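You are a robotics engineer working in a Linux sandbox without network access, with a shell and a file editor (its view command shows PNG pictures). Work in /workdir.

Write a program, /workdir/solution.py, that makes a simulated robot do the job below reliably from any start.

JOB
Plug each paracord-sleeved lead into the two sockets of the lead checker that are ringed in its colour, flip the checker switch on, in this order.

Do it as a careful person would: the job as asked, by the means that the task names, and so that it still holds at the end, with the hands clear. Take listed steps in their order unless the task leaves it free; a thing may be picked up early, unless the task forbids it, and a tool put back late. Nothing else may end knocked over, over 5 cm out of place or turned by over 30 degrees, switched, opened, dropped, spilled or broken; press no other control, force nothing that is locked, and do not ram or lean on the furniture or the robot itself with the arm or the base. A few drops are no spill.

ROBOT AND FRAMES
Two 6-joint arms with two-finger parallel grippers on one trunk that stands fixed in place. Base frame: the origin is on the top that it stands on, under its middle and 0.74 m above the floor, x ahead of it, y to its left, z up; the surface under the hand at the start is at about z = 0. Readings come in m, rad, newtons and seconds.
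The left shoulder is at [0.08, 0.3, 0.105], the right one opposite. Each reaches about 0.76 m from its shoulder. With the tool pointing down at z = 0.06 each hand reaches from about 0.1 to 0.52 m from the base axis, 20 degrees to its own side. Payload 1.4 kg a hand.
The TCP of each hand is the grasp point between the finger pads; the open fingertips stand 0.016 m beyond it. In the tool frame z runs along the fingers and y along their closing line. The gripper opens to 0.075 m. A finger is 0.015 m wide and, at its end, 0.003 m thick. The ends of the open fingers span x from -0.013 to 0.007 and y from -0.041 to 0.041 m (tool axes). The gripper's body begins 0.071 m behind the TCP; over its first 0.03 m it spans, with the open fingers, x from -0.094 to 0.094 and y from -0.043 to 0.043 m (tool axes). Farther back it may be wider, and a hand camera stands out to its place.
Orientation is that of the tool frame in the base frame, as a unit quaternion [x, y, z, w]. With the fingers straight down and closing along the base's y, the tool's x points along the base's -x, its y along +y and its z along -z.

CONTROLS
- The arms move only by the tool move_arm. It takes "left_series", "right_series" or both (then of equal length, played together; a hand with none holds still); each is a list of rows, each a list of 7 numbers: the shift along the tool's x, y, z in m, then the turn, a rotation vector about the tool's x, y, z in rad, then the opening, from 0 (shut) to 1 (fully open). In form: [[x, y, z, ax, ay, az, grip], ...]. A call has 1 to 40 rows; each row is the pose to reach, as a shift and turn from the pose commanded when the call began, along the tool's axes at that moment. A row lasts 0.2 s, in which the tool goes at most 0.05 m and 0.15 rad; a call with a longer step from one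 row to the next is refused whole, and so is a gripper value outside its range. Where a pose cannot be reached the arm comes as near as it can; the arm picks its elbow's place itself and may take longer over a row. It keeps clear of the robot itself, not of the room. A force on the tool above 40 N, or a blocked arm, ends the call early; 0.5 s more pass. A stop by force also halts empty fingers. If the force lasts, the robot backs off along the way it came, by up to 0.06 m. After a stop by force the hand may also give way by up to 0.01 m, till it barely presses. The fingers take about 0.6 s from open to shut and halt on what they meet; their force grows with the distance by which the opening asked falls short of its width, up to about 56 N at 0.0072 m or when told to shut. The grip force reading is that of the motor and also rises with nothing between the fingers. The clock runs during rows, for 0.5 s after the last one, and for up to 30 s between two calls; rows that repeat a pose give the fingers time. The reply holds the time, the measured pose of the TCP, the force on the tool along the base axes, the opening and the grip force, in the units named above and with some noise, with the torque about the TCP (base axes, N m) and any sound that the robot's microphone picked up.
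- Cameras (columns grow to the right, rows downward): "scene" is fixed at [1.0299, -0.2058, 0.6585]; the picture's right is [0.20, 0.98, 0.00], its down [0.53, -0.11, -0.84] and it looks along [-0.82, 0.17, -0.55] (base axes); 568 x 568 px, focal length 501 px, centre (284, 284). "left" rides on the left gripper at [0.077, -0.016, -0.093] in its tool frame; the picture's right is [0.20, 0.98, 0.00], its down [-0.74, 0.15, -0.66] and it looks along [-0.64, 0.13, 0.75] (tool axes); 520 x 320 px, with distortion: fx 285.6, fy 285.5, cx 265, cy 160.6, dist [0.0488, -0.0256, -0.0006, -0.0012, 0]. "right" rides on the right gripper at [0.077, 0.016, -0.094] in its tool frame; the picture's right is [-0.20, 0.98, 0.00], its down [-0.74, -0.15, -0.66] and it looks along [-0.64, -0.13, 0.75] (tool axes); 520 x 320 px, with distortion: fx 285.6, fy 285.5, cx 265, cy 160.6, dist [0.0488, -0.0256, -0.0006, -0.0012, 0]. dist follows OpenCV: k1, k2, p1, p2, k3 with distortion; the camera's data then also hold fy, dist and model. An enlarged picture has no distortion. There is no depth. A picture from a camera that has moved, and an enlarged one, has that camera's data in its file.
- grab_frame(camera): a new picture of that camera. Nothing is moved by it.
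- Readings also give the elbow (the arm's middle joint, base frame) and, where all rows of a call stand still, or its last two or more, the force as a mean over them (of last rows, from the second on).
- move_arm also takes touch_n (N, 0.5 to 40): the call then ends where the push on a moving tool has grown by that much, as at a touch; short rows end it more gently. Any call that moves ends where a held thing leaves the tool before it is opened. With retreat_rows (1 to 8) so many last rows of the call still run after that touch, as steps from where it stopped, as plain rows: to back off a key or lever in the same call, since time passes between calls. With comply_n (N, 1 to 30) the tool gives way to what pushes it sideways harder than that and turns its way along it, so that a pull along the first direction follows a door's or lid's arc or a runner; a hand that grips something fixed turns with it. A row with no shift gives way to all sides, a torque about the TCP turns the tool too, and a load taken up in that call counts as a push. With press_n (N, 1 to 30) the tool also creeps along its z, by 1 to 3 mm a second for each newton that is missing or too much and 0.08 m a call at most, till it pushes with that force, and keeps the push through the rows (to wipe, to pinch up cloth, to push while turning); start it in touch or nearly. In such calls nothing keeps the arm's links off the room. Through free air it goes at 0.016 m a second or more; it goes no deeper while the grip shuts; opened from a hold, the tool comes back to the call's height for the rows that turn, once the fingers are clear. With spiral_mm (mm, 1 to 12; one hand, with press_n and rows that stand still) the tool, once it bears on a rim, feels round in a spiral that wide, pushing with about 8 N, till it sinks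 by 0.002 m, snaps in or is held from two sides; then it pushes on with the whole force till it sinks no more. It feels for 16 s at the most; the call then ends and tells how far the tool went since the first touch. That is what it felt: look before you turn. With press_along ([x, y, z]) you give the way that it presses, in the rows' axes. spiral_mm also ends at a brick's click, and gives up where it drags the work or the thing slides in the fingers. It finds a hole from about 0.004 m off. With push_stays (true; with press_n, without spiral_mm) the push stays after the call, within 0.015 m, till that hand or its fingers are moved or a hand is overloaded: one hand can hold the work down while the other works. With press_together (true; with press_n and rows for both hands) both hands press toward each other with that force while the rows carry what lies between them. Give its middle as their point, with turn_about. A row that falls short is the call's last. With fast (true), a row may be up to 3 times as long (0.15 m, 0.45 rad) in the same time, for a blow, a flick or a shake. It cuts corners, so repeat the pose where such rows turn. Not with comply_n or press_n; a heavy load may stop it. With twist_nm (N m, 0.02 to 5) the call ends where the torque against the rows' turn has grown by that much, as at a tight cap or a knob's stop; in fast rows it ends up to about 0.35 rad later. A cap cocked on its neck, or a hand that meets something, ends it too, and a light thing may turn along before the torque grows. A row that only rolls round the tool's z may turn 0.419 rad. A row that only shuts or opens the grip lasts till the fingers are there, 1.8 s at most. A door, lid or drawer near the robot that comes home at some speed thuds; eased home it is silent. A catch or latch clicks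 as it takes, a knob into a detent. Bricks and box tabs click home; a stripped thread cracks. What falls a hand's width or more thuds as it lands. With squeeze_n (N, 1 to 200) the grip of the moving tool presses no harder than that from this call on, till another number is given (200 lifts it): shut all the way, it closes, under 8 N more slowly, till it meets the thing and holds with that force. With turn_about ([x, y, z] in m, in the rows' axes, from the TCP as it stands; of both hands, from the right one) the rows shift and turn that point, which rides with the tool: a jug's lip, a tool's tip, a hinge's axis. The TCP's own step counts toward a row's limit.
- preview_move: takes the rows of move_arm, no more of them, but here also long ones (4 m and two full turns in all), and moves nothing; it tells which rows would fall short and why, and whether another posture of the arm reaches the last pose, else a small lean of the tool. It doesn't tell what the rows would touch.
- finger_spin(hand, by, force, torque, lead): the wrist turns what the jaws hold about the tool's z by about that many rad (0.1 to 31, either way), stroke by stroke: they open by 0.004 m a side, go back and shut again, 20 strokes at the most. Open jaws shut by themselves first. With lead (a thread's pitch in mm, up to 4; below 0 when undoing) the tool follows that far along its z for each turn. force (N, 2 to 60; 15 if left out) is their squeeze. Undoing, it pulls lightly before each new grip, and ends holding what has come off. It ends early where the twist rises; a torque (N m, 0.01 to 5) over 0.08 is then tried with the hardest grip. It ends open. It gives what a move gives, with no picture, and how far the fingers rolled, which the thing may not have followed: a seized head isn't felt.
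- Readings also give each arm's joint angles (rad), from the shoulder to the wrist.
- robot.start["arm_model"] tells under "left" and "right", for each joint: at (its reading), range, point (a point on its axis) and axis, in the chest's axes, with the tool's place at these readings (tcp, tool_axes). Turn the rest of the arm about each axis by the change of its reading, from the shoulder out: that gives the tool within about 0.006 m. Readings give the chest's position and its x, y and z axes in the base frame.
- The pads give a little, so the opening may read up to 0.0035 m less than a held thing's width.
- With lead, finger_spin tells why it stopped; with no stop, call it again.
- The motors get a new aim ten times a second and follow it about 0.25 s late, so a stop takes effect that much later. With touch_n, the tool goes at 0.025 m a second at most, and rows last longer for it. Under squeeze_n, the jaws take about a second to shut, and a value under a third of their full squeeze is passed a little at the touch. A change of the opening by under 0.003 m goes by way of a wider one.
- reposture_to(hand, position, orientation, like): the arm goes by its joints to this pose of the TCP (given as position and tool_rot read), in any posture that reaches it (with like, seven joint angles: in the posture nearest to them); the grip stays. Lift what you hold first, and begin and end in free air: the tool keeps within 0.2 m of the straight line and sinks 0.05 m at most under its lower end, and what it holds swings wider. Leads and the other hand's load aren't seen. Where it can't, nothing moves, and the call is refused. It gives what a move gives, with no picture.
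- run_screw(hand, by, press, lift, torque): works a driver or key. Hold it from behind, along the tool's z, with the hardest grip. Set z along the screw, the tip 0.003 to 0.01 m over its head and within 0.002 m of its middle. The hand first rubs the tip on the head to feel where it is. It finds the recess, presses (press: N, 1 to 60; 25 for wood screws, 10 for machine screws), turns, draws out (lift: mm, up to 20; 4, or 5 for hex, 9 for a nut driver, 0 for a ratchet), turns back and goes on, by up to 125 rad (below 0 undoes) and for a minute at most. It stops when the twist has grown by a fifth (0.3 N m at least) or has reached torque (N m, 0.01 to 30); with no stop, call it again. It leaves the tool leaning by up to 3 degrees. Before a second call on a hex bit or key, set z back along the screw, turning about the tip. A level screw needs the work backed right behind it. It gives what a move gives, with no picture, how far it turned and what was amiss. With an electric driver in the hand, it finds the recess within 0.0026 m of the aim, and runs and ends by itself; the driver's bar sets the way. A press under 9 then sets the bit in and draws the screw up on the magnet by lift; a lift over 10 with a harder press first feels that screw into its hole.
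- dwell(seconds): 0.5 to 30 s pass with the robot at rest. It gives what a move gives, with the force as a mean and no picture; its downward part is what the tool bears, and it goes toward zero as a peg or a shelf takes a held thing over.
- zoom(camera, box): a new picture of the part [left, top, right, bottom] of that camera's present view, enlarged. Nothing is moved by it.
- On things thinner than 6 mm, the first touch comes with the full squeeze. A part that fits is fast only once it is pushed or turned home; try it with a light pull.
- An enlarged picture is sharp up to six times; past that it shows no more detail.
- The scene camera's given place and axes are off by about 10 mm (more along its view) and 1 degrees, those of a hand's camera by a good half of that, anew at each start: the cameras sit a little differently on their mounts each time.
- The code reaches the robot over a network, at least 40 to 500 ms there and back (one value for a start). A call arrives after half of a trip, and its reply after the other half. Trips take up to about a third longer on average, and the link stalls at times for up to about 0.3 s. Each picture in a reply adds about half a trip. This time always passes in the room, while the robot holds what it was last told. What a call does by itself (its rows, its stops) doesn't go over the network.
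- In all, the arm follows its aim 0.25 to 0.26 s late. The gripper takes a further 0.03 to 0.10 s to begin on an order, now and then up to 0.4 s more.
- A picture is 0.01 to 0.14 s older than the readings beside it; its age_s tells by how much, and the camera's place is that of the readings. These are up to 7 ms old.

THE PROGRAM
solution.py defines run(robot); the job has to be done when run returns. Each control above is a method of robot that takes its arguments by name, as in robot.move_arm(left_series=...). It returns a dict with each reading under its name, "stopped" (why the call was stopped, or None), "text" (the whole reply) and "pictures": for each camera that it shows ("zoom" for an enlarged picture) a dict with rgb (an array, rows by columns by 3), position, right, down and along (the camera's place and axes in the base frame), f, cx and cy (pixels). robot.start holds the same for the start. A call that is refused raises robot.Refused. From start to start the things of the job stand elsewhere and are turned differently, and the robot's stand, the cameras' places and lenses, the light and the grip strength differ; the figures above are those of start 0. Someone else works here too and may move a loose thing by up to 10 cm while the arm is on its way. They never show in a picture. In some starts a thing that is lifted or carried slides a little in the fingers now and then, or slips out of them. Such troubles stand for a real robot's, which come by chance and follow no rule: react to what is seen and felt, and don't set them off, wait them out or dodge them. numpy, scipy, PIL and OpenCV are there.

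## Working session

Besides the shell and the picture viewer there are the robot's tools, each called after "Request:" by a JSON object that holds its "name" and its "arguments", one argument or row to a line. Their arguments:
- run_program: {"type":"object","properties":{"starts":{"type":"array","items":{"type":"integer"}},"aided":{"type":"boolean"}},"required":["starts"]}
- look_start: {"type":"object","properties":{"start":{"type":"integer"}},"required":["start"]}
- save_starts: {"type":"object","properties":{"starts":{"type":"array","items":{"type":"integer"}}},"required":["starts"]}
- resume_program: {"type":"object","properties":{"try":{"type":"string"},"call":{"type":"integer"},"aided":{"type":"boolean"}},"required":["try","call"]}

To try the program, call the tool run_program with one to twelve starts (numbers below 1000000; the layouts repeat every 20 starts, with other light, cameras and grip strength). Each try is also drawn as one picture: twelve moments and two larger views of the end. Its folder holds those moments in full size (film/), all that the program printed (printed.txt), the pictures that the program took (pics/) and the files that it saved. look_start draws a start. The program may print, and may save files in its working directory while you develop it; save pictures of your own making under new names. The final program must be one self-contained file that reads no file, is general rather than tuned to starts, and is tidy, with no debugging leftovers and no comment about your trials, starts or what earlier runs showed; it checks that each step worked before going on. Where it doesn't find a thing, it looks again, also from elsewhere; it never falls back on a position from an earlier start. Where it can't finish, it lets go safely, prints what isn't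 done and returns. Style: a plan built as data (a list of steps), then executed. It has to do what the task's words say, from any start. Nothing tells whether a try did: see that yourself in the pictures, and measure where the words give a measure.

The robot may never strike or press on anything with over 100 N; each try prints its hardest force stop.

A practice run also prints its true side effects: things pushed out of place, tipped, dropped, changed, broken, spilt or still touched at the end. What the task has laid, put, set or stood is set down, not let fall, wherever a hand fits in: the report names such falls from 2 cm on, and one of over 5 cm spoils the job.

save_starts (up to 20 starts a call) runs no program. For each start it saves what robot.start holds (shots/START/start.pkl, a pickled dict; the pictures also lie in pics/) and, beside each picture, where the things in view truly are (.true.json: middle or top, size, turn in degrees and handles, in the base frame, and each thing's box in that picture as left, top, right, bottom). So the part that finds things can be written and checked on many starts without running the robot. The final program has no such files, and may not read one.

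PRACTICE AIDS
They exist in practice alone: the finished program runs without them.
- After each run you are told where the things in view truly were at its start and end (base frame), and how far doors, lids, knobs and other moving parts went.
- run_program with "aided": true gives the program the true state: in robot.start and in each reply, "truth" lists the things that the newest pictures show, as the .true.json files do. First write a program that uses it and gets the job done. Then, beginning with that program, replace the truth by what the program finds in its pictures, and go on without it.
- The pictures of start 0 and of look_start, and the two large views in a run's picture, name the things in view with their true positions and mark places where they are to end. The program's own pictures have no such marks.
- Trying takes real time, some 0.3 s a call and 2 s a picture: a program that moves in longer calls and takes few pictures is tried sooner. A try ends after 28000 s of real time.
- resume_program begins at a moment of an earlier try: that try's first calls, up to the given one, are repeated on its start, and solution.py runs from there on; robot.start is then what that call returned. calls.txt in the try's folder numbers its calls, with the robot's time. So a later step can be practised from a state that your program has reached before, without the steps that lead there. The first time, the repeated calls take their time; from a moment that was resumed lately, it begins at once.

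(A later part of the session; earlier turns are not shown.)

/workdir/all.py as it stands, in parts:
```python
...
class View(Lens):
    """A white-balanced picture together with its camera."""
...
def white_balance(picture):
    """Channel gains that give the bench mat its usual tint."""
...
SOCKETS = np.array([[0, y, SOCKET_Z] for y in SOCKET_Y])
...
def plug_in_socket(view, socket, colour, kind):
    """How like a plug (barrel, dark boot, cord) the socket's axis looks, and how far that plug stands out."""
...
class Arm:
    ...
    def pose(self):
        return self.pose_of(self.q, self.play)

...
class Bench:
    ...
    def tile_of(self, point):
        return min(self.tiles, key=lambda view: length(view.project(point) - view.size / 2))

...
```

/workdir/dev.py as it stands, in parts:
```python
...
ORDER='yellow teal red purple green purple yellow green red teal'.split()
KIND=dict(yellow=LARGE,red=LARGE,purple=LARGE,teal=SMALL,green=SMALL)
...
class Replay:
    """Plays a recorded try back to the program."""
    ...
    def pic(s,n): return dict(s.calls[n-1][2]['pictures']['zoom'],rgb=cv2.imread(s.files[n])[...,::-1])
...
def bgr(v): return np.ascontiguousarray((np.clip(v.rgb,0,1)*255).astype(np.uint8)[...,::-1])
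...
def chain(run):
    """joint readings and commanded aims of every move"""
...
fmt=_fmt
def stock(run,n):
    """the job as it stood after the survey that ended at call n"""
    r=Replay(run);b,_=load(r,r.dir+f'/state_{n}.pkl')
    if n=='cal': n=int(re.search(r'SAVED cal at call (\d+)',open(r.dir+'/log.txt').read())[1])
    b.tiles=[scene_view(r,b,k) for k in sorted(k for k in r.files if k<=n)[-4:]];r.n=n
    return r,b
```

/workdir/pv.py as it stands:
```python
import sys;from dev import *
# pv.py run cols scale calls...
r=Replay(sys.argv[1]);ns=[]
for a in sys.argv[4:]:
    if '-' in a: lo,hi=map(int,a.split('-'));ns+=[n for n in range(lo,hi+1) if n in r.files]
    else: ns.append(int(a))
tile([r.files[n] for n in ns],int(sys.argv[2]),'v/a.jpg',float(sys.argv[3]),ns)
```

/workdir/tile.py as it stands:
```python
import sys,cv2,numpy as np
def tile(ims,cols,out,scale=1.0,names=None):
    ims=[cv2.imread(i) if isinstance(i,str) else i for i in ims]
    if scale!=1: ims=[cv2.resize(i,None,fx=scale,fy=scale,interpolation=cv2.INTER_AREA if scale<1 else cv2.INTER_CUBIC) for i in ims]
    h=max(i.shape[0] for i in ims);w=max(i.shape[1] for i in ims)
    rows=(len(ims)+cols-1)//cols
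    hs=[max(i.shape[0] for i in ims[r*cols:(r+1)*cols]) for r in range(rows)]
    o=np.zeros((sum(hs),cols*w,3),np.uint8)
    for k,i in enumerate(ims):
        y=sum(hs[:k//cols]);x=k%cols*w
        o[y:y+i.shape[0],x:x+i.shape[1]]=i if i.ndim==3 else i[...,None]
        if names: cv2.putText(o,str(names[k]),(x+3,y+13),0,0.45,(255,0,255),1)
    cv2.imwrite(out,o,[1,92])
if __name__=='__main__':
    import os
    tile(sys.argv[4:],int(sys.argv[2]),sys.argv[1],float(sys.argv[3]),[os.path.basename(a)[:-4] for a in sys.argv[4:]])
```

Request:
{"name": "run_program", "arguments": {
  "starts": [9,10,11,12,14,15,16,17,18,19,22,33],
  "aided": true
}}

```text
start 9: the program ran to its end; ended at 823 s after 602 calls; force stops 0; side effects: none; picture: runs/012_start9/film.png
truly, at the start (base frame, m): yellow lead middle [0.298, 0.257, 0.008]; yellow plug middle [0.17, 0.25, 0.008], turned 87.0 degrees; yellow plug middle [0.172, 0.294, 0.008], turned 87.0 degrees; teal lead middle [0.375, 0.299, 0.003]; teal plug middle [0.287, 0.213, 0.006], turned 124.0 degrees; teal plug middle [0.262, 0.249, 0.006], turned 124.0 degrees; red lead middle [0.453, -0.443, 0.003]; red plug middle [0.322, -0.446, 0.008], turned 82.0 degrees; red plug middle [0.328, -0.403, 0.008], turned 82.0 degrees; purple lead middle [0.435, 0.066, 0.003]; purple plug middle [0.382, -0.054, 0.008], turned 146.0 degrees; purple plug middle [0.346, -0.029, 0.008], turned 146.0 degrees; green lead middle [0.438, -0.345, 0.003]; green plug middle [0.316, -0.33, 0.006], turned 73.0 degrees; green plug middle [0.329, -0.288, 0.006], turned 73.0 degrees; checker switch middle [0.225, -0.013, 0.079], slid to 0.0 (shut 0.0, open 0.018)
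truly, at the end (base frame, m): yellow lead middle [0.307, -0.12, 0.033]; yellow plug middle [0.255, 0.033, 0.034], turned 89.0 degrees; yellow plug middle [0.255, -0.211, 0.034], turned 91.0 degrees; teal lead middle [0.327, -0.017, 0.035]; teal plug middle [0.263, 0.14, 0.034], turned 89.0 degrees; teal plug middle [0.263, -0.174, 0.034], turned 92.0 degrees; red lead middle [0.341, -0.016, 0.028]; red plug middle [0.255, -0.139, 0.034], turned 91.0 degrees; red plug middle [0.255, 0.105, 0.034], turned 89.0 degrees; purple lead middle [0.361, -0.008, 0.02]; purple plug middle [0.255, -0.103, 0.034], turned 91.0 degrees; purple plug middle [0.255, -0.003, 0.034], turned 90.0 degrees; green lead middle [0.36, 0.008, 0.022]; green plug middle [0.263, 0.068, 0.034], turned 88.0 degrees; green plug middle [0.263, -0.067, 0.034], turned 91.0 degrees; checker switch middle [0.225, 0.005, 0.079], slid to 0.018 (shut 0.0, open 0.018)
truly, parts that move: checker switch slides from 0 (shut) to 18 (open) mm: 0 at the start, 0 to 18 on the way, 18 at the end
All leads are plugged and the checker is on.

start 10: the program ran to its end; ended at 1409 s after 926 calls; force stops 0; side effects: none; picture: runs/012_start10/film.png
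truly, at the start (base frame, m): yellow lead middle [0.399, 0.292, 0.009]; yellow plug middle [0.286, 0.229, 0.008], turned 111.0 degrees; yellow plug middle [0.27, 0.271, 0.008], turned 111.0 degrees; teal lead middle [0.515, 0.28, 0.003]; teal plug middle [0.392, 0.292, 0.006], turned 74.0 degrees; teal plug middle [0.404, 0.334, 0.006], turned 74.0 degrees; red lead middle [0.424, -0.51, 0.003]; red plug middle [0.296, -0.48, 0.008], turned 67.0 degrees; red plug middle [0.313, -0.44, 0.008], turned 67.0 degrees; purple lead middle [0.362, -0.026, 0.003]; purple plug middle [0.388, -0.154, 0.008], turned -178.0 degrees; purple plug middle [0.344, -0.155, 0.008], turned -178.0 degrees; green lead middle [0.554, -0.31, 0.003]; green plug middle [0.432, -0.291, 0.006], turned 71.0 degrees; green plug middle [0.446, -0.249, 0.006], turned 71.0 degrees; checker switch middle [0.225, -0.013, 0.079], slid to 0.0 (shut 0.0, open 0.018)
truly, at the end (base frame, m): yellow lead middle [0.319, -0.108, 0.039]; yellow plug middle [0.255, 0.033, 0.034], turned 89.0 degrees; yellow plug middle [0.255, -0.211, 0.034], turned 91.0 degrees; teal lead middle [0.345, -0.015, 0.036]; teal plug middle [0.263, 0.14, 0.034], turned 88.0 degrees; teal plug middle [0.264, -0.174, 0.034], turned 92.0 degrees; red lead middle [0.424, -0.51, 0.003]; red plug middle [0.296, -0.48, 0.008], turned 67.0 degrees; red plug middle [0.313, -0.44, 0.008], turned 67.0 degrees; purple lead middle [0.381, -0.051, 0.015]; purple plug middle [0.255, -0.103, 0.034], turned 90.0 degrees; purple plug middle [0.255, -0.003, 0.034], turned 90.0 degrees; green lead middle [0.364, 0.008, 0.021]; green plug middle [0.263, 0.069, 0.034], turned 89.0 degrees; green plug middle [0.263, -0.067, 0.034], turned 91.0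 degrees; checker switch middle [0.225, -0.013, 0.079], slid to 0.0 (shut 0.0, open 0.018)
truly, parts that move: checker switch slides from 0 (shut) to 18 (open) mm: 0 at the start, 0 to 0 on the way, 0 at the end
Could not plug lead 4 of 5: neither a teal plug nor its cord lies where a hand can take it.
Not done: plug lead 4 of 5; plug lead 5 of 5; switch the checker on.
Leads not plugged: red, teal

start 11: the program ran to its end; ended at 960 s after 510 calls; force stops 0; side effects: none; picture: runs/012_start11/film.png
truly, at the start (base frame, m): yellow lead middle [0.361, 0.186, 0.006]; yellow plug middle [0.235, 0.217, 0.008], turned -102.0 degrees; yellow plug middle [0.265, 0.265, 0.009], turned -135.0 degrees; teal lead middle [0.513, 0.302, 0.003]; teal plug middle [0.391, 0.292, 0.006], turned 85.0 degrees; teal plug middle [0.395, 0.336, 0.006], turned 85.0 degrees; red lead middle [0.357, -0.403, 0.003]; red plug middle [0.227, -0.386, 0.008], turned 73.0 degrees; red plug middle [0.24, -0.344, 0.008], turned 73.0 degrees; purple lead middle [0.367, 0.09, 0.003]; purple plug middle [0.458, -0.005, 0.008], turned -144.0 degrees; purple plug middle [0.421, -0.028, 0.008], turned -146.0 degrees; green lead middle [0.556, -0.291, 0.003]; green plug middle [0.443, -0.242, 0.006], turned 57.0 degrees; green plug middle [0.467, -0.205, 0.006], turned 57.0 degrees; checker switch middle [0.225, -0.013, 0.079], slid to 0.0 (shut 0.0, open 0.018)
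truly, at the end (base frame, m): yellow lead middle [0.322, -0.098, 0.029]; yellow plug middle [0.255, 0.033, 0.034], turned -91.0 degrees; yellow plug middle [0.255, -0.211, 0.034], turned -89.0 degrees; teal lead middle [0.339, -0.017, 0.038]; teal plug middle [0.263, 0.141, 0.034], turned 89.0 degrees; teal plug middle [0.263, -0.174, 0.034], turned 91.0 degrees; red lead middle [0.336, -0.014, 0.03]; red plug middle [0.256, -0.139, 0.034], turned 91.0 degrees; red plug middle [0.256, 0.105, 0.034], turned 89.0 degrees; purple lead middle [0.38, -0.053, 0.013]; purple plug middle [0.255, -0.103, 0.034], turned 90.0 degrees; purple plug middle [0.255, -0.003, 0.034], turned 90.0 degrees; green lead middle [0.364, 0.008, 0.02]; green plug middle [0.263, 0.068, 0.034], turned 88.0 degrees; green plug middle [0.264, -0.066, 0.034], turned 91.0 degrees; checker switch middle [0.225, 0.005, 0.079], slid to 0.018 (shut 0.0, open 0.018)
truly, parts that move: checker switch slides from 0 (shut) to 18 (open) mm: 0 at the start, 0 to 18 on the way, 18 at the end
All leads are plugged and the checker is on.

start 12: the program ran to its end; ended at 938 s after 580 calls; force stops 0; side effects: none; picture: runs/012_start12/film.png
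truly, at the start (base frame, m): yellow lead middle [0.345, 0.313, 0.009]; yellow plug middle [0.231, 0.25, 0.008], turned 109.0 degrees; yellow plug middle [0.217, 0.292, 0.008], turned 109.0 degrees; teal lead middle [0.455, 0.282, 0.003]; teal plug middle [0.332, 0.296, 0.006], turned 73.0 degrees; teal plug middle [0.345, 0.338, 0.006], turned 73.0 degrees; red lead middle [0.285, -0.368, 0.003]; red plug middle [0.155, -0.347, 0.008], turned 71.0 degrees; red plug middle [0.17, -0.305, 0.008], turned 71.0 degrees; purple lead middle [0.303, 0.102, 0.003]; purple plug middle [0.38, -0.001, 0.008], turned -149.0 degrees; purple plug middle [0.342, -0.024, 0.008], turned -149.0 degrees; green lead middle [0.4, -0.33, 0.003]; green plug middle [0.286, -0.283, 0.006], turned 57.0 degrees; green plug middle [0.31, -0.246, 0.006], turned 57.0 degrees; checker switch middle [0.225, -0.013, 0.079], slid to 0.0 (shut 0.0, open 0.018)
truly, at the end (base frame, m): yellow lead middle [0.327, -0.099, 0.026]; yellow plug middle [0.255, -0.211, 0.034], turned 90.0 degrees; yellow plug middle [0.255, 0.033, 0.034], turned 89.0 degrees; teal lead middle [0.337, -0.018, 0.051]; teal plug middle [0.263, 0.14, 0.034], turned 88.0 degrees; teal plug middle [0.263, -0.174, 0.034], turned 92.0 degrees; red lead middle [0.342, -0.017, 0.025]; red plug middle [0.255, 0.105, 0.034], turned 89.0 degrees; red plug middle [0.255, -0.139, 0.034], turned 91.0 degrees; purple lead middle [0.379, -0.064, 0.012]; purple plug middle [0.255, -0.103, 0.034], turned 90.0 degrees; purple plug middle [0.256, -0.003, 0.034], turned 90.0 degrees; green lead middle [0.348, -0.006, 0.032]; green plug middle [0.263, 0.069, 0.034], turned 89.0 degrees; green plug middle [0.263, -0.067, 0.034], turned 90.0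 degrees; checker switch middle [0.225, 0.005, 0.079], slid to 0.018 (shut 0.0, open 0.018)
truly, parts that move: checker switch slides from 0 (shut) to 18 (open) mm: 0 at the start, 0 to 18 on the way, 18 at the end
All leads are plugged and the checker is on.

start 14: the program ran to its end; ended at 998 s after 580 calls; force stops 1, the hardest at 58 N; side effects: none; picture: runs/012_start14/film.png
truly, at the start (base frame, m): yellow lead middle [0.31, 0.231, 0.003]; yellow plug middle [0.18, 0.238, 0.008], turned 77.0 degrees; yellow plug middle [0.19, 0.281, 0.008], turned 77.0 degrees; teal lead middle [0.521, 0.268, 0.003]; teal plug middle [0.4, 0.245, 0.006], turned 90.0 degrees; teal plug middle [0.4, 0.289, 0.006], turned 91.0 degrees; red lead middle [0.51, -0.39, 0.003]; red plug middle [0.389, -0.442, 0.008], turned 104.0 degrees; red plug middle [0.379, -0.399, 0.008], turned 104.0 degrees; purple lead middle [0.377, 0.069, 0.003]; purple plug middle [0.401, -0.06, 0.008], turned -179.0 degrees; purple plug middle [0.357, -0.06, 0.008], turned -179.0 degrees; green lead middle [0.421, -0.245, 0.003]; green plug middle [0.334, -0.333, 0.006], turned 125.0 degrees; green plug middle [0.309, -0.296, 0.006], turned 125.0 degrees; checker switch middle [0.225, -0.013, 0.079], slid to 0.0 (shut 0.0, open 0.018)
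truly, at the end (base frame, m): yellow lead middle [0.335, -0.096, 0.078]; yellow plug middle [0.255, -0.211, 0.034], turned 91.0 degrees; yellow plug middle [0.255, 0.033, 0.034], turned 90.0 degrees; teal lead middle [0.337, -0.017, 0.035]; teal plug middle [0.263, 0.14, 0.034], turned 88.0 degrees; teal plug middle [0.263, -0.174, 0.034], turned 92.0 degrees; red lead middle [0.352, -0.017, 0.035]; red plug middle [0.255, 0.105, 0.034], turned 90.0 degrees; red plug middle [0.255, -0.139, 0.034], turned 90.0 degrees; purple lead middle [0.381, -0.054, 0.015]; purple plug middle [0.255, -0.103, 0.034], turned 90.0 degrees; purple plug middle [0.255, -0.003, 0.034], turned 90.0 degrees; green lead middle [0.365, 0.005, 0.019]; green plug middle [0.263, 0.068, 0.034], turned 89.0 degrees; green plug middle [0.263, -0.067, 0.034], turned 91.0 degrees; checker switch middle [0.225, 0.005, 0.079], slid to 0.018 (shut 0.0, open 0.018)
truly, parts that move: checker switch slides from 0 (shut) to 18 (open) mm: 0 at the start, 0 to 18 on the way, 18 at the end
All leads are plugged and the checker is on.

start 15: the program ran to its end; ended at 1097 s after 642 calls; force stops 0; side effects: none; picture: runs/012_start15/film.png
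truly, at the start (base frame, m): yellow lead middle [0.491, 0.27, 0.003]; yellow plug middle [0.368, 0.224, 0.008], turned 102.0 degrees; yellow plug middle [0.36, 0.268, 0.008], turned 100.0 degrees; teal lead middle [0.539, 0.484, 0.003]; teal plug middle [0.455, 0.394, 0.006], turned 127.0 degrees; teal plug middle [0.429, 0.43, 0.006], turned 127.0 degrees; red lead middle [0.351, -0.32, 0.003]; red plug middle [0.233, -0.377, 0.008], turned 106.0 degrees; red plug middle [0.221, -0.334, 0.008], turned 106.0 degrees; purple lead middle [0.498, 0.155, 0.003]; purple plug middle [0.533, 0.029, 0.008], turned -174.0 degrees; purple plug middle [0.489, 0.025, 0.008], turned -174.0 degrees; green lead middle [0.491, -0.181, 0.003]; green plug middle [0.368, -0.171, 0.006], turned 75.0 degrees; green plug middle [0.379, -0.128, 0.006], turned 75.0 degrees; checker switch middle [0.275, 0.087, 0.079], slid to 0.0 (shut 0.0, open 0.018)
truly, at the end (base frame, m): yellow lead middle [0.393, 0.01, 0.027]; yellow plug middle [0.305, 0.133, 0.034], turned 89.0 degrees; yellow plug middle [0.305, -0.111, 0.034], turned 91.0 degrees; teal lead middle [0.38, 0.084, 0.03]; teal plug middle [0.313, 0.24, 0.034], turned 88.0 degrees; teal plug middle [0.313, -0.074, 0.034], turned 92.0 degrees; red lead middle [0.392, 0.101, 0.032]; red plug middle [0.305, -0.039, 0.034], turned 91.0 degrees; red plug middle [0.305, 0.205, 0.034], turned 89.0 degrees; purple lead middle [0.408, 0.035, 0.019]; purple plug middle [0.305, -0.003, 0.034], turned 91.0 degrees; purple plug middle [0.306, 0.097, 0.034], turned 90.0 degrees; green lead middle [0.389, 0.11, 0.027]; green plug middle [0.313, 0.169, 0.034], turned 89.0 degrees; green plug middle [0.313, 0.033, 0.034], turned 90.0 degrees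; checker switch middle [0.275, 0.105, 0.079], slid to 0.018 (shut 0.0, open 0.018)
truly, parts that move: checker switch slides from 0 (shut) to 18 (open) mm: 0 at the start, 0 to 18 on the way, 18 at the end
All leads are plugged and the checker is on.

start 16: the program ran to its end; ended at 775 s after 511 calls; force stops 0; side effects: none; picture: runs/012_start16/film.png
truly, at the start (base frame, m): yellow lead middle [0.495, 0.264, 0.003]; yellow plug middle [0.371, 0.223, 0.008], turned 98.0 degrees; yellow plug middle [0.365, 0.267, 0.008], turned 98.0 degrees; teal lead middle [0.367, 0.292, 0.003]; teal plug middle [0.245, 0.261, 0.006], turned 77.0 degrees; teal plug middle [0.255, 0.304, 0.006], turned 77.0 degrees; red lead middle [0.474, -0.415, 0.003]; red plug middle [0.343, -0.419, 0.008], turned 82.0 degrees; red plug middle [0.349, -0.375, 0.008], turned 82.0 degrees; purple lead middle [0.423, -0.078, 0.003]; purple plug middle [0.445, -0.207, 0.008], turned 180.0 degrees; purple plug middle [0.401, -0.206, 0.008], turned 180.0 degrees; green lead middle [0.458, -0.28, 0.003]; green plug middle [0.343, -0.326, 0.006], turned 102.0 degrees; green plug middle [0.334, -0.283, 0.006], turned 102.0 degrees; checker switch middle [0.225, -0.013, 0.079], slid to 0.0 (shut 0.0, open 0.018)
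truly, at the end (base frame, m): yellow lead middle [0.341, -0.09, 0.026]; yellow plug middle [0.255, 0.033, 0.034], turned 89.0 degrees; yellow plug middle [0.255, -0.211, 0.034], turned 91.0 degrees; teal lead middle [0.324, -0.018, 0.033]; teal plug middle [0.263, 0.14, 0.034], turned 88.0 degrees; teal plug middle [0.263, -0.174, 0.034], turned 92.0 degrees; red lead middle [0.34, -0.015, 0.029]; red plug middle [0.256, -0.139, 0.034], turned 91.0 degrees; red plug middle [0.256, 0.105, 0.034], turned 90.0 degrees; purple lead middle [0.38, -0.048, 0.015]; purple plug middle [0.255, -0.103, 0.034], turned 90.0 degrees; purple plug middle [0.255, -0.003, 0.034], turned 90.0 degrees; green lead middle [0.363, 0.009, 0.019]; green plug middle [0.263, 0.069, 0.034], turned 89.0 degrees; green plug middle [0.263, -0.067, 0.034], turned 91.0 degrees; checker switch middle [0.225, 0.005, 0.079], slid to 0.018 (shut 0.0, open 0.018)
truly, parts that move: checker switch slides from 0 (shut) to 18 (open) mm: 0 at the start, 0 to 18 on the way, 18 at the end
All leads are plugged and the checker is on.

start 17: the program ran to its end; ended at 778 s after 524 calls; force stops 0; side effects: none; picture: runs/012_start17/film.png
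truly, at the start (base frame, m): yellow lead middle [0.389, 0.238, 0.003]; yellow plug middle [0.259, 0.24, 0.008], turned 79.0 degrees; yellow plug middle [0.267, 0.283, 0.008], turned 79.0 degrees; teal lead middle [0.475, 0.352, 0.003]; teal plug middle [0.357, 0.318, 0.006], turned 96.0 degrees; teal plug middle [0.353, 0.362, 0.006], turned 96.0 degrees; red lead middle [0.306, -0.435, 0.003]; red plug middle [0.191, -0.372, 0.008], turned 52.0 degrees; red plug middle [0.218, -0.338, 0.008], turned 52.0 degrees; purple lead middle [0.375, -0.063, 0.003]; purple plug middle [0.391, -0.192, 0.008], turned 177.0 degrees; purple plug middle [0.347, -0.19, 0.008], turned 177.0 degrees; green lead middle [0.513, -0.248, 0.003]; green plug middle [0.407, -0.312, 0.006], turned 111.0 degrees; green plug middle [0.392, -0.271, 0.006], turned 111.0 degrees; checker switch middle [0.225, -0.013, 0.079], slid to 0.0 (shut 0.0, open 0.018)
truly, at the end (base frame, m): yellow lead middle [0.355, -0.094, 0.031]; yellow plug middle [0.255, 0.033, 0.034], turned 89.0 degrees; yellow plug middle [0.255, -0.211, 0.034], turned 91.0 degrees; teal lead middle [0.335, -0.016, 0.057]; teal plug middle [0.263, 0.14, 0.034], turned 88.0 degrees; teal plug middle [0.263, -0.174, 0.034], turned 92.0 degrees; red lead middle [0.339, -0.018, 0.024]; red plug middle [0.255, -0.139, 0.034], turned 91.0 degrees; red plug middle [0.255, 0.105, 0.034], turned 89.0 degrees; purple lead middle [0.364, -0.013, 0.018]; purple plug middle [0.255, -0.103, 0.034], turned 91.0 degrees; purple plug middle [0.255, -0.003, 0.034], turned 90.0 degrees; green lead middle [0.347, -0.004, 0.039]; green plug middle [0.263, 0.069, 0.034], turned 89.0 degrees; green plug middle [0.263, -0.067, 0.034], turned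 91.0 degrees; checker switch middle [0.225, 0.005, 0.079], slid to 0.018 (shut 0.0, open 0.018)
truly, parts that move: checker switch slides from 0 (shut) to 18 (open) mm: 0 at the start, 0 to 18 on the way, 18 at the end
All leads are plugged and the checker is on.

start 18: the program ran to its end; ended at 885 s after 518 calls; force stops 0; side effects: none; picture: runs/012_start18/film.png
truly, at the start (base frame, m): yellow lead middle [0.422, 0.193, 0.003]; yellow plug middle [0.291, 0.187, 0.008], turned 83.0 degrees; yellow plug middle [0.297, 0.231, 0.008], turned 83.0 degrees; teal lead middle [0.356, 0.314, 0.003]; teal plug middle [0.233, 0.315, 0.006], turned 80.0 degrees; teal plug middle [0.241, 0.358, 0.006], turned 80.0 degrees; red lead middle [0.36, -0.352, 0.003]; red plug middle [0.251, -0.422, 0.008], turned 117.0 degrees; red plug middle [0.231, -0.383, 0.008], turned 117.0 degrees; purple lead middle [0.545, 0.02, 0.003]; purple plug middle [0.495, -0.101, 0.008], turned 148.0 degrees; purple plug middle [0.458, -0.078, 0.008], turned 148.0 degrees; green lead middle [0.506, -0.302, 0.003]; green plug middle [0.384, -0.285, 0.006], turned 72.0 degrees; green plug middle [0.397, -0.243, 0.006], turned 72.0 degrees; checker switch middle [0.225, -0.013, 0.079], slid to 0.0 (shut 0.0, open 0.018)
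truly, at the end (base frame, m): yellow lead middle [0.342, -0.09, 0.026]; yellow plug middle [0.255, 0.033, 0.034], turned 89.0 degrees; yellow plug middle [0.255, -0.211, 0.034], turned 91.0 degrees; teal lead middle [0.341, -0.019, 0.039]; teal plug middle [0.263, 0.14, 0.034], turned 88.0 degrees; teal plug middle [0.263, -0.174, 0.034], turned 92.0 degrees; red lead middle [0.332, -0.014, 0.032]; red plug middle [0.255, -0.139, 0.034], turned 91.0 degrees; red plug middle [0.255, 0.105, 0.034], turned 89.0 degrees; purple lead middle [0.348, -0.057, 0.033]; purple plug middle [0.256, -0.103, 0.034], turned 90.0 degrees; purple plug middle [0.255, -0.003, 0.034], turned 90.0 degrees; green lead middle [0.365, 0.009, 0.019]; green plug middle [0.263, 0.069, 0.034], turned 89.0 degrees; green plug middle [0.263, -0.067, 0.034], turned 91.0 degrees; checker switch middle [0.225, 0.005, 0.079], slid to 0.018 (shut 0.0, open 0.018)
truly, parts that move: checker switch slides from 0 (shut) to 18 (open) mm: 0 at the start, 0 to 18 on the way, 18 at the end
All leads are plugged and the checker is on.

start 19: the program ran to its end; ended at 822 s after 508 calls; force stops 0; side effects: none; picture: runs/012_start19/film.png
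truly, at the start (base frame, m): yellow lead middle [0.467, 0.23, 0.003]; yellow plug middle [0.346, 0.18, 0.008], turned 102.0 degrees; yellow plug middle [0.337, 0.223, 0.008], turned 102.0 degrees; teal lead middle [0.31, 0.318, 0.003]; teal plug middle [0.222, 0.232, 0.006], turned 124.0 degrees; teal plug middle [0.197, 0.269, 0.006], turned 124.0 degrees; red lead middle [0.371, -0.361, 0.005]; red plug middle [0.251, -0.43, 0.008], turned 115.0 degrees; red plug middle [0.25, -0.386, 0.008], turned 116.0 degrees; purple lead middle [0.444, -0.079, 0.003]; purple plug middle [0.422, -0.208, 0.008], turned 161.0 degrees; purple plug middle [0.381, -0.193, 0.008], turned 161.0 degrees; green lead middle [0.401, -0.303, 0.005]; checker switch middle [0.225, -0.013, 0.079], slid to 0.0 (shut 0.0, open 0.018); middle gear middle [0.265, 0.585, 0.011], turned 90.0 degrees; small gear middle [0.18, 0.568, 0.021], turned 90.0 degrees
truly, at the end (base frame, m): yellow lead middle [0.355, -0.078, 0.033]; yellow plug middle [0.255, 0.033, 0.034], turned 90.0 degrees; yellow plug middle [0.255, -0.211, 0.034], turned 91.0 degrees; teal lead middle [0.343, -0.017, 0.032]; teal plug middle [0.263, 0.14, 0.034], turned 88.0 degrees; teal plug middle [0.263, -0.174, 0.034], turned 92.0 degrees; red lead middle [0.328, -0.022, 0.03]; red plug middle [0.255, 0.105, 0.034], turned 89.0 degrees; red plug middle [0.256, -0.139, 0.034], turned 91.0 degrees; purple lead middle [0.38, -0.053, 0.013]; purple plug middle [0.255, -0.103, 0.034], turned 90.0 degrees; purple plug middle [0.255, -0.003, 0.034], turned 90.0 degrees; green lead middle [0.359, 0.004, 0.02]; green plug middle [0.263, 0.069, 0.033], turned 89.0 degrees; green plug middle [0.263, -0.067, 0.034], turned 91.0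 degrees; checker switch middle [0.225, 0.005, 0.079], slid to 0.018 (shut 0.0, open 0.018)
truly, parts that move: checker switch slides from 0 (shut) to 18 (open) mm: 0 at the start, 0 to 18 on the way, 18 at the end
All leads are plugged and the checker is on.

start 22: the program ran to its end; ended at 15 s after 24 calls; force stops 0; side effects: none; picture: runs/012_start22/film.png
truly, at the start (base frame, m): yellow lead middle [0.371, 0.379, 0.006]; yellow plug middle [0.252, 0.322, 0.008], turned 108.0 degrees; yellow plug middle [0.242, 0.364, 0.008], turned 105.0 degrees; teal lead middle [0.452, 0.383, 0.003]; teal plug middle [0.334, 0.412, 0.006], turned 66.0 degrees; teal plug middle [0.35, 0.453, 0.006], turned 66.0 degrees; red lead middle [0.413, -0.247, 0.003]; red plug middle [0.315, -0.335, 0.008], turned 122.0 degrees; red plug middle [0.292, -0.298, 0.008], turned 122.0 degrees; purple lead middle [0.403, 0.137, 0.003]; purple plug middle [0.459, 0.019, 0.008], turned -164.0 degrees; purple plug middle [0.417, 0.007, 0.008], turned -164.0 degrees; green lead middle [0.525, -0.053, 0.003]; green plug middle [0.435, -0.137, 0.006], turned 123.0 degrees; green plug middle [0.411, -0.1, 0.006], turned 123.0 degrees; checker switch middle [0.275, 0.087, 0.079], slid to 0.0 (shut 0.0, open 0.018)
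truly, at the end (base frame, m): yellow lead middle [0.371, 0.379, 0.006]; yellow plug middle [0.252, 0.322, 0.008], turned 108.0 degrees; yellow plug middle [0.242, 0.364, 0.008], turned 105.0 degrees; teal lead middle [0.452, 0.383, 0.003]; teal plug middle [0.334, 0.412, 0.006], turned 66.0 degrees; teal plug middle [0.35, 0.453, 0.006], turned 66.0 degrees; red lead middle [0.413, -0.247, 0.003]; red plug middle [0.315, -0.335, 0.008], turned 122.0 degrees; red plug middle [0.292, -0.298, 0.008], turned 122.0 degrees; purple lead middle [0.403, 0.137, 0.003]; purple plug middle [0.459, 0.019, 0.008], turned -164.0 degrees; purple plug middle [0.417, 0.007, 0.008], turned -164.0 degrees; green lead middle [0.525, -0.053, 0.003]; green plug middle [0.435, -0.137, 0.006], turned 123.0 degrees; green plug middle [0.411, -0.1, 0.006], turned 123.0 degrees; checker switch middle [0.275, 0.087, 0.079], slid to 0.0 (shut 0.0, open 0.018)
truly, parts that move: checker switch slides from 0 (shut) to 18 (open) mm: 0 at the start, 0 to 0 on the way, 0 at the end
Could not find the checker: the checker's ten sockets are not in sight.
Not done: find the checker; calibrate the left arm; calibrate the right arm; plug lead 1 of 5; plug lead 2 of 5; plug lead 3 of 5; plug lead 4 of 5; plug lead 5 of 5; switch the checker on.
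Leads not plugged: red, yellow, green, teal, purple

start 33: the program ran to its end; ended at 704 s after 514 calls; force stops 0; side effects: none; picture: runs/012_start33/film.png
truly, at the start (base frame, m): yellow lead middle [0.435, 0.117, 0.003]; yellow plug middle [0.304, 0.114, 0.008], turned 81.0 degrees; yellow plug middle [0.311, 0.158, 0.008], turned 81.0 degrees; teal lead middle [0.504, 0.348, 0.003]; teal plug middle [0.394, 0.293, 0.006], turned 107.0 degrees; teal plug middle [0.381, 0.335, 0.006], turned 107.0 degrees; red lead middle [0.333, -0.415, 0.003]; red plug middle [0.203, -0.398, 0.008], turned 73.0 degrees; red plug middle [0.216, -0.356, 0.008], turned 73.0 degrees; purple lead middle [0.373, -0.063, 0.003]; purple plug middle [0.443, -0.174, 0.008], turned -158.0 degrees; purple plug middle [0.403, -0.19, 0.008], turned -157.0 degrees; green lead middle [0.41, -0.245, 0.003]; green plug middle [0.319, -0.328, 0.006], turned 122.0 degrees; green plug middle [0.295, -0.291, 0.006], turned 122.0 degrees; checker switch middle [0.225, -0.013, 0.079], slid to 0.0 (shut 0.0, open 0.018)
truly, at the end (base frame, m): yellow lead middle [0.341, -0.088, 0.026]; yellow plug middle [0.255, 0.033, 0.034], turned 89.0 degrees; yellow plug middle [0.255, -0.211, 0.034], turned 91.0 degrees; teal lead middle [0.339, -0.017, 0.039]; teal plug middle [0.263, 0.14, 0.034], turned 89.0 degrees; teal plug middle [0.263, -0.174, 0.034], turned 92.0 degrees; red lead middle [0.336, -0.014, 0.031]; red plug middle [0.255, -0.139, 0.034], turned 91.0 degrees; red plug middle [0.255, 0.105, 0.034], turned 89.0 degrees; purple lead middle [0.381, -0.047, 0.015]; purple plug middle [0.256, -0.103, 0.034], turned 90.0 degrees; purple plug middle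 [0.255, -0.003, 0.034], turned 90.0 degrees; green lead middle [0.363, 0.008, 0.019]; green plug middle [0.263, 0.069, 0.034], turned 89.0 degrees; green plug middle [0.263, -0.067, 0.034], turned 91.0 degrees; checker switch middle [0.225, 0.005, 0.079], slid to 0.018 (shut 0.0, open 0.018)
truly, parts that move: checker switch slides from 0 (shut) to 18 (open) mm: 0 at the start, 0 to 18 on the way, 18 at the end
All leads are plugged and the checker is on.
```

```bash
cd /workdir && cp -r src old/src6; python3 lg.py '012*' | sed "s/{ \[[0-9]*\] {'heard': 'click'} }//; s/neither a teal plug nor its cord lies where a hand can take it/none/g" | cut -c1-1300; python3 pv.py 012_start22 2 1 3 4
```

```text
012_start10: |Rp5 x1 |Rp3 x1 |Rg4 x1 |Rg7 x1 |Ly6 x1 |Ly0 x1 |Lt9 x1 |Lt1 x1 |none !432 drag: left hand has no clear way; |none !458 drag: left hand has no clear way; |none !484 drag: left hand has no clear way; |Lt1 !507 spot_plug: teal plug is not to be seen where it was; |Rt1 !530 spot_plug: teal plug is not to be seen where it was; |none !556 drag: left hand has no clear way; |Rt1 !571 spot_plug: teal plug is not to be seen where it was; |Lt1 !586 spot_plug: teal plug is not to be seen where it was; |none !612 drag: left hand has no clear way; |none !638 drag: left hand has no clear way; |none !664 drag: left hand has no clear way; |Lt1 !690 spot_plug: teal plug is not to be seen where it was; |none !716 drag: left hand has no clear way; |Rt1 !731 spot_plug: teal plug is not to be seen where it was; |none !757 drag: left hand has no clear way; |none !783 drag: left hand has no clear way; |Rt1 !798 spot_plug: teal plug is not to be seen where it was; |Rt1 !813 spot_plug: teal plug is not to be seen where it was; |none !842 drag: fingers did not close on teal cord alone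; |none !876 drag: left hand's load snagged; |none !902 choose_drag: none; |none !922 choose_drag: none; real 1502
012_start11: |Rp5 x1 |Rp3 x1 |Rg4 x1 |Rg7 x1 |Ly6 x1 |Ly0 x1 |Rr2 x1 |Rr8 x1 |Lt9 x1 |Lt1 x1  504:push_switch real 1109
012_start12: |Rp5 x1 |Rp3 x1 |Rg4 x1 |Rg7 x1 |Rr2 x1 |Rr8 x1 |Ly6 x1 |Ly0 x1 |Lt9 x1 |Lt1 !495 insert: a pose is out of reach; 510:put_down |Lt1 x1  574:push_switch real 1171
012_start14: |Rp5 x1 |Rp3 x1 |Rg4 x1 |Rg7 x1 |Ly6 x1 |Ry0 x1 |Lt9 x1 |Lt1 x2 |Rr2 !466 seat: red plug did not snap home; 476:put_down |Rr2 x1 { [519] {'stopped': 'stopped in row 5 (right hand): the force on the tool passed its limit at 58 N (the readings are from after the stop); the commande} !519 survey: right arm stopped early (stopped in row 5 (right hand): force; |Rr8 x1  574:push_switch real 1319
012_start15: |Rp5 !87 pick: fingers took more than purple plug, or took it askew; |Lp5 !103 deliver: purple plug needs another grip; 112:put_down |Lp5 x1 |Rp3 !167 deliver: purple plug needs another grip; 192:put_down |Lp3 x1 |Rg4 x1 |Rg7 x1 |Ly6 x1 |Ly0 x1 |Lt9 x1 |Lt1 x1 |Rr2 x1 |Rr8 !564 deliver: right hand's load snagged; 574:put_down { [577] {'heard': 'thud'} } |Lr8 x1  636:push_switch real 1372
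012_start16: |Rp5 x1 |Rp3 x1 |Rg4 x1 |Rg7 x1 |Ly6 x1 |Ly0 x1 |Lt9 x1 |Lt1 x1 |Rr2 x1 |Rr8 x1  505:push_switch real 989
012_start17: |Rp5 x1 |Rp3 x1 |Rg4 x1 |Rg7 x1 |Rr2 x1 |Rr8 x1 |Ly6 x1 |Ly0 x1 |Lt9 x2 |Lt1 x1  518:push_switch real 948
012_start18: |Rp5 x3 |Rp3 x1 |Rg4 x1 |Rg7 x1 |Ly6 x1 |Ly0 x1 |Rr2 x2 |Rr8 x1 |Lt9 x1 |Lt1 x1  512:push_switch real 1103
012_start19: |Rp5 x1 |Rp3 x1 |Rg4 x1 |Rg7 x1 |Rr2 x1 |Rr8 x1 |Ly6 x1 |Ly0 x1 |Lt9 x1 |Lt1 x1  502:push_switch real 1025
012_start22: !6 find_checker: checker's ten sockets are not in sight; !12 find_checker: checker's ten sockets are not in sight; !18 find_checker: checker's ten sockets are not in sight; !24 find_checker: checker's ten sockets are not in sight; real 18
012_start33: |Rp5 x1 |Rp3 x1 |Rg4 x1 |Rg7 x1 |Ly6 x1 |Ry0 x1 |Rr2 x1 |Rr8 x1 |Lt9 x1 |Lt1 x1  508:push_switch real 943
012_start9: |Lp5 x1 |Lp3 x1 |Rg4 x1 |Rg7 x1 |Ly6 !310 seat: yellow plug did not snap home; 319:put_down |Ry6 x1 |Ly0 x1 |Lt9 x1 |Lt1 x1 |Rr2 x1 |Rr8 x1  596:push_switch real 1148
```

View /workdir/v/a.jpg

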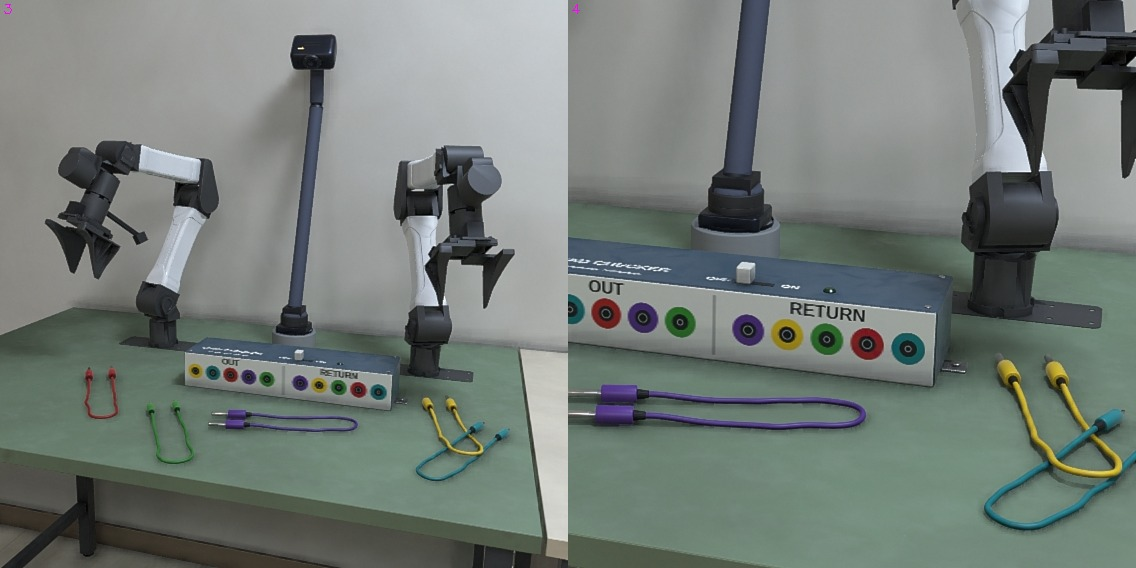

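```bash
cd /workdir && cat > t43.py <<'E'
from dev import *
r=Replay('012_start22');g=white_balance(r.start['pictures']['scene']);v=View(r.pic(4),g);print(g,v.pose.p)
for x,y in((20,250),(120,272),(120,262),(230,275),(230,286),(330,296),(330,280)): print((x,y),v.rgb[y,x],v.hue[y,x].round(),v.saturation[y,x].round(2))
r,b=stock('012_start10',int(sorted(int(re.findall(r'\d+',f)[-1]) for f in glob.glob('runs/012_start10/state_[0-9]*'))[7]));print(r.n)
ims=[]
for s,c in enumerate(ORDER): print(s,fmt(plug_in_socket(b.tile_of(SOCKETS[s]),s,c,KIND[c])),end=' ')
cv2.imwrite('v/a.jpg',np.hstack([bgr(b.tiles[1]),bgr(b.tiles[2])]))
E
python3 t43.py; python3 lg.py 012_start14 420 525;python3 lg.py 012_start9 270 320
```

```text
[0.98 1.   1.03] [1.45 0.39 0.47]
(20, 250) [0.28 0.36 0.43] 211.0 0.34
(120, 272) [0.28 0.36 0.44] 212.0 0.37
(120, 262) [0.28 0.36 0.44] 212.0 0.37
(230, 275) [0.29 0.37 0.45] 211.0 0.35
(230, 286) [0.58 0.65 0.73] 210.0 0.19
(330, 296) [0.29 0.36 0.44] 212.0 0.35
(330, 280) [0.28 0.35 0.42] 211.0 0.34
414
0 (0.983, -0.00175) 1 (0.504, 0.0065) 2 (0.512, 0.000639) 3 (0.985, -0.00175) 4 (0.987, -0.00175) 5 (0.985, -0.002) 6 (0.981, -0.00225) 7 (0.983, -0.00125) 8 (0.513, 0.0015) 9 (0.981, -0.00175) 012_start14: |420 see ([148.5 -404.6 7.5] y-166.4 u0.0 s0.83>) |422 see ([148.6 -405 7.5] y-166.3 u0.0 s0.74>) g (0, 0, 0, 0.002)) |426 h [-0.1 -0.2 10.4] y-0.0 u0.1 s0.69> w 13.5 |437 h [-0.1 -0.2 10.3] y-0.0 u-0.1 s0.69> w 13.5 !466 seat: red plug did not snap home; |466 laying_pose(R) -> P[119.9 -299.8 18.8] |476 put_down(R) -> None |484 survey() occ [] seated 8 knob 22.5
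484 t840  (R, <red c[109.1 -255.8 7.5] y-171.4 u-1.4 s0.94>, (0, 0, 0, 0.002), 2) |486 see ([109.5 -255.7 7.5] y-171.4 u0.0 s0.88>) |488 see ([109.5 -255.8 7.5] y-171.5 u0.0 s0.87>) g (0, 0, 0, 0.002)) |492 h [0.5 -0 11.3] y-0.0 u-0.6 s0.69> w 13.5 |499 h [0.5 -0.1 11.2] y-0.0 u-0.7 s0.44> w 13.5 x1 { [519] {'stopped': 'stopped in row 5 (right hand): the force on the tool passed its limit at 58 N (the readings are from after the stop); the commande} !519 survey: right arm stopped early (stopped in row 5 (right hand): force;
521 t905  (R, <red c[109.1 -255.8 7.5] y-171.4 u-1.4 s0.94>, (0, 0, 0, 0.002), 8) |524 see ([114.3 -294.9 7.5] y-124.9 u0.0 s0.99>)
012_start9: !310 seat: yellow plug did not snap home; |310 laying_pose(L) -> P[106.9 220.1 21.2] |319 put_down(L) -> None
```

View /workdir/v/a.jpg

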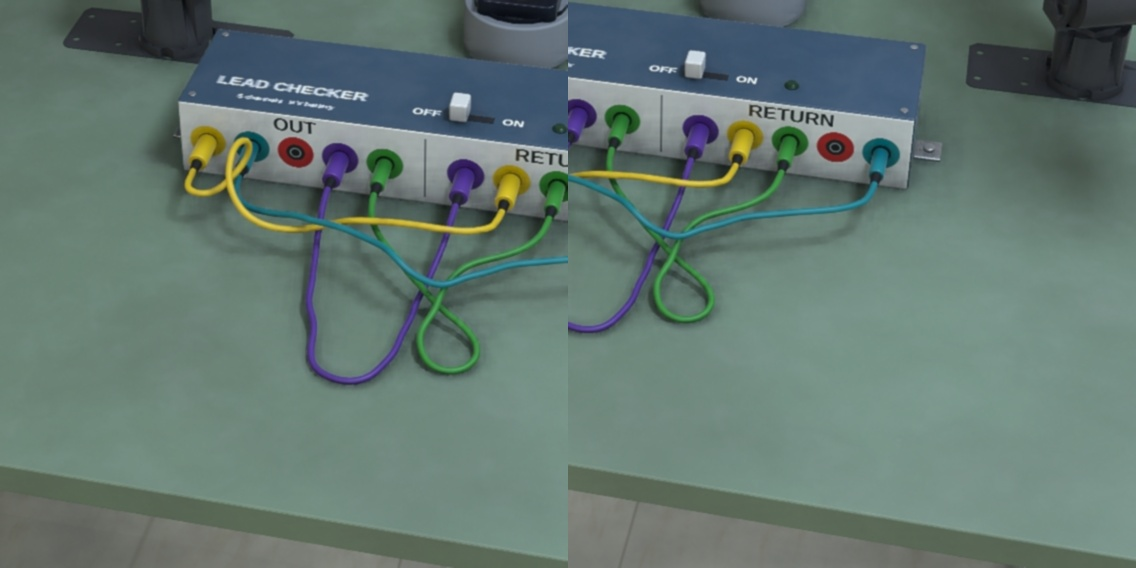

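```bash
cd /workdir && grep -E '^(4[3-6][0-9])-.* feel' runs/012_start14/log.txt | sed -E 's/.*-([0-9]+) t.*-> /\1/' | tr -s ' ' | tr '\n' ' '; echo; python3 lg.py 012_start9 235 270; grep -E '^(2[6-9][0-9]|3[0-1][0-9])-.* feel' runs/012_start9/log.txt | sed -E 's/.*-([0-9]+) t.*-> /\1/' | tr -s ' ' | uniq| tr '\n' ' '; python3 pv.py 012_start14 3 0.75 482 483 415 437 499 524; python3 - <<'E'
from dev import *
for x in chain('012_start14'):
    if 516<=x.i<=521: print(x.i,fmt(x.pose),x.force,x.width,x.rep.get('heard'))
E
```

```text
442(3.29, [-9. 0. -0.2]) 442(3.29, [-9. 0. -0.2]) 443(3.31, [-11.3 0.3 -0.5]) 444(3.3, [-12. 0.3 -0.4]) 445(4.67, [-15.7 0.3 -0.9]) 446(4.29, [-17.7 0.4 -0.6]) 447(6.37, [-18.1 0.7 -1. ]) 448(8.35, [-18. 0.9 -1.1]) 449(10.3, [-18.2 0.9 -1.5]) 450(12, [-21. 1.2 -1.1]) 451(12, [-23.2 1.1 -1.2]) 452(12.3, [-24.3 1.2 -1.4]) 453(14.4, [-24.2 1.2 -1.5]) 454(16.5, [-23.5 1.7 -1.4]) 455(18.8, [-23.2 1.6 -2. ]) 456(21.2, [-22.9 1.9 -2.2]) 457(-0.173, [-25.1 -0. -0.5]) 457(-0.173, [-25.1 -0. -0.5]) 458(-0.348, [-24.7 -0. -0.5]) 458(-0.348, [-24.7 -0. -0.5]) 459(-1.93, [-23.7 -0.3 -0.3]) 459(-1.93, [-23.7 -0.3 -0.3]) 460(-3.71, [-23.7 -0.6 -0.3]) 460(-3.71, [-23.7 -0.6 -0.3]) 461(-5.59, [-24.2 -0.7 -0.1]) 461(-5.59, [-24.2 -0.7 -0.1]) 462(-7.49, [-24.2 -1.2 -0. ]) 462(-7.49, [-24.2 -1.2 -0. ]) 463(-9.05, [-22.8 -1.2 -0.2]) 463(-9.05, [-22.8 -1.2 -0.2]) 464(-1.55, [23.2 10.6 -8.8]) 464(-1.55, [23.2 10.6 -8.8]) 464(-1.55, [23.2 10.6 -8.8]) 
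012_start9: |235 see ([-67.1 329.5 7.5] y176.9 u0.0 s1.00>) |237 see ([-67.1 329.2 7.5] y177.1 u-0.0 s0.76>) g (0, 0, 0.419, 0.002)) |241 h [0.5 -0.2 14.1] y0.1 u25.6 s0.68> w 13.4 |254 h [0.1 -0.1 14.4] y0.2 u28.3 s0.81> w 13.4
260(4.62, [-8.8 -1.9 -2.8]) 261(5.07, [-11.5 -2.1 -3.7]) 262(5.32, [-12.5 -2.2 -3.8]) 263(7.25, [-13.8 -2.5 -4.4]) 264(9.01, [-16.3 -2.8 -4. ]) 265(9.39, [-17.8 -2.9 -4. ]) 266(11.5, [-18.6 -3.4 -3.9]) 267(13.9, [-18.5 -3.9 -4.3]) 268(15.1, [-18.9 -4.3 -4.5]) 269(15.7, [-19.1 -4.6 -4.7]) 270(15.8, [-19. -4.6 -4.7]) 271(15.8, [-19.1 -4.6 -4.7]) 272(15.8, [-19.1 -4.6 -4.7]) 273(15.8, [-19.2 -4.6 -4.7]) 274(15.8, [-19.2 -4.6 -4.7]) 275(15.9, [-19.3 -4.7 -4.8]) 276(15.8, [-19.3 -4.7 -4.7]) 277(15.9, [-19.4 -4.7 -4.7]) 278(15.9, [-19.5 -4.7 -4.7]) 279(15.9, [-19.6 -4.7 -4.8]) 280(15.9, [-19.8 -4.8 -4.7]) 281(16, [-20.1 -4.7 -4.9]) 282(16, [-20.8 -4.1 -4.9]) 283(16.3, [-20.9 -4.1 -4.9]) 284(16.3, [-20.9 -4.2 -4.9]) 285(16.3, [-21. -4.2 -4.8]) 286(16.3, [-20.5 -4.7 -4.8]) 287(16, [-20.5 -4.6 -4.6]) 288(15.8, [-20.6 -4.6 -4.5]) 289(15.8, [-20.6 -4.6 -4.4]) 290(15.8, [-20.6 -4.6 -4.4]) 291(15.8, [-20.7 -4.6 -4.4]) 292(15.8, [-20.7 -4.6 -4.4]) 293(15.8, [-20.7 -4.6 -4.4]) 294(15.8, [-20.7 -4.6 -4.4]) 295(15.8, [-20.7 -4.6 -4.4]) 296(15.8, [-20.7 -4.6 -4.4]) 297(15.8, [-20.8 -4.6 -4.4]) 298(15.8, [-20.8 -4.6 -4.4]) 299(15.7, [-20.9 -4.5 -4.3]) 300(15.7, [-21. -4.5 -4.2]) 301(-0.258, [-21.5 -1.5 -2.2]) 302(-0.969, [-20.2 -0.4 -1.9]) 303(-2.94, [-19.5 0. -1.8]) 304(-4.89, [-18.7 -0.1 -2.1]) 305(-6.81, [-18.8 0.5 -1.8]) 306(-8.94, [-18.1 1. -1.4]) 307(-10.1, [-12.5 1.1 -2. ]) 308(-1.96, [ 15. -8. -18.7]) 516 P[  15.6 -104.2   45.3] [ 0.8 -0.1  1.1] 0.0135 None
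517 P[  16.1 -103.9   45.2] [ 0.23 -0.49 -0.52] 0.0217 None
518 P[  23.2 -101.    77.9] [ 0.3  0.6 -3. ] 0.0217 None
519 P[  47.2 -119.4  112.6] [-0.7 -0.6 -0.4] 0.0214 None
520 P[  -6.8 -339.8  207. ] [ 0.2  0.3 -0.9] 0.0214 None
```

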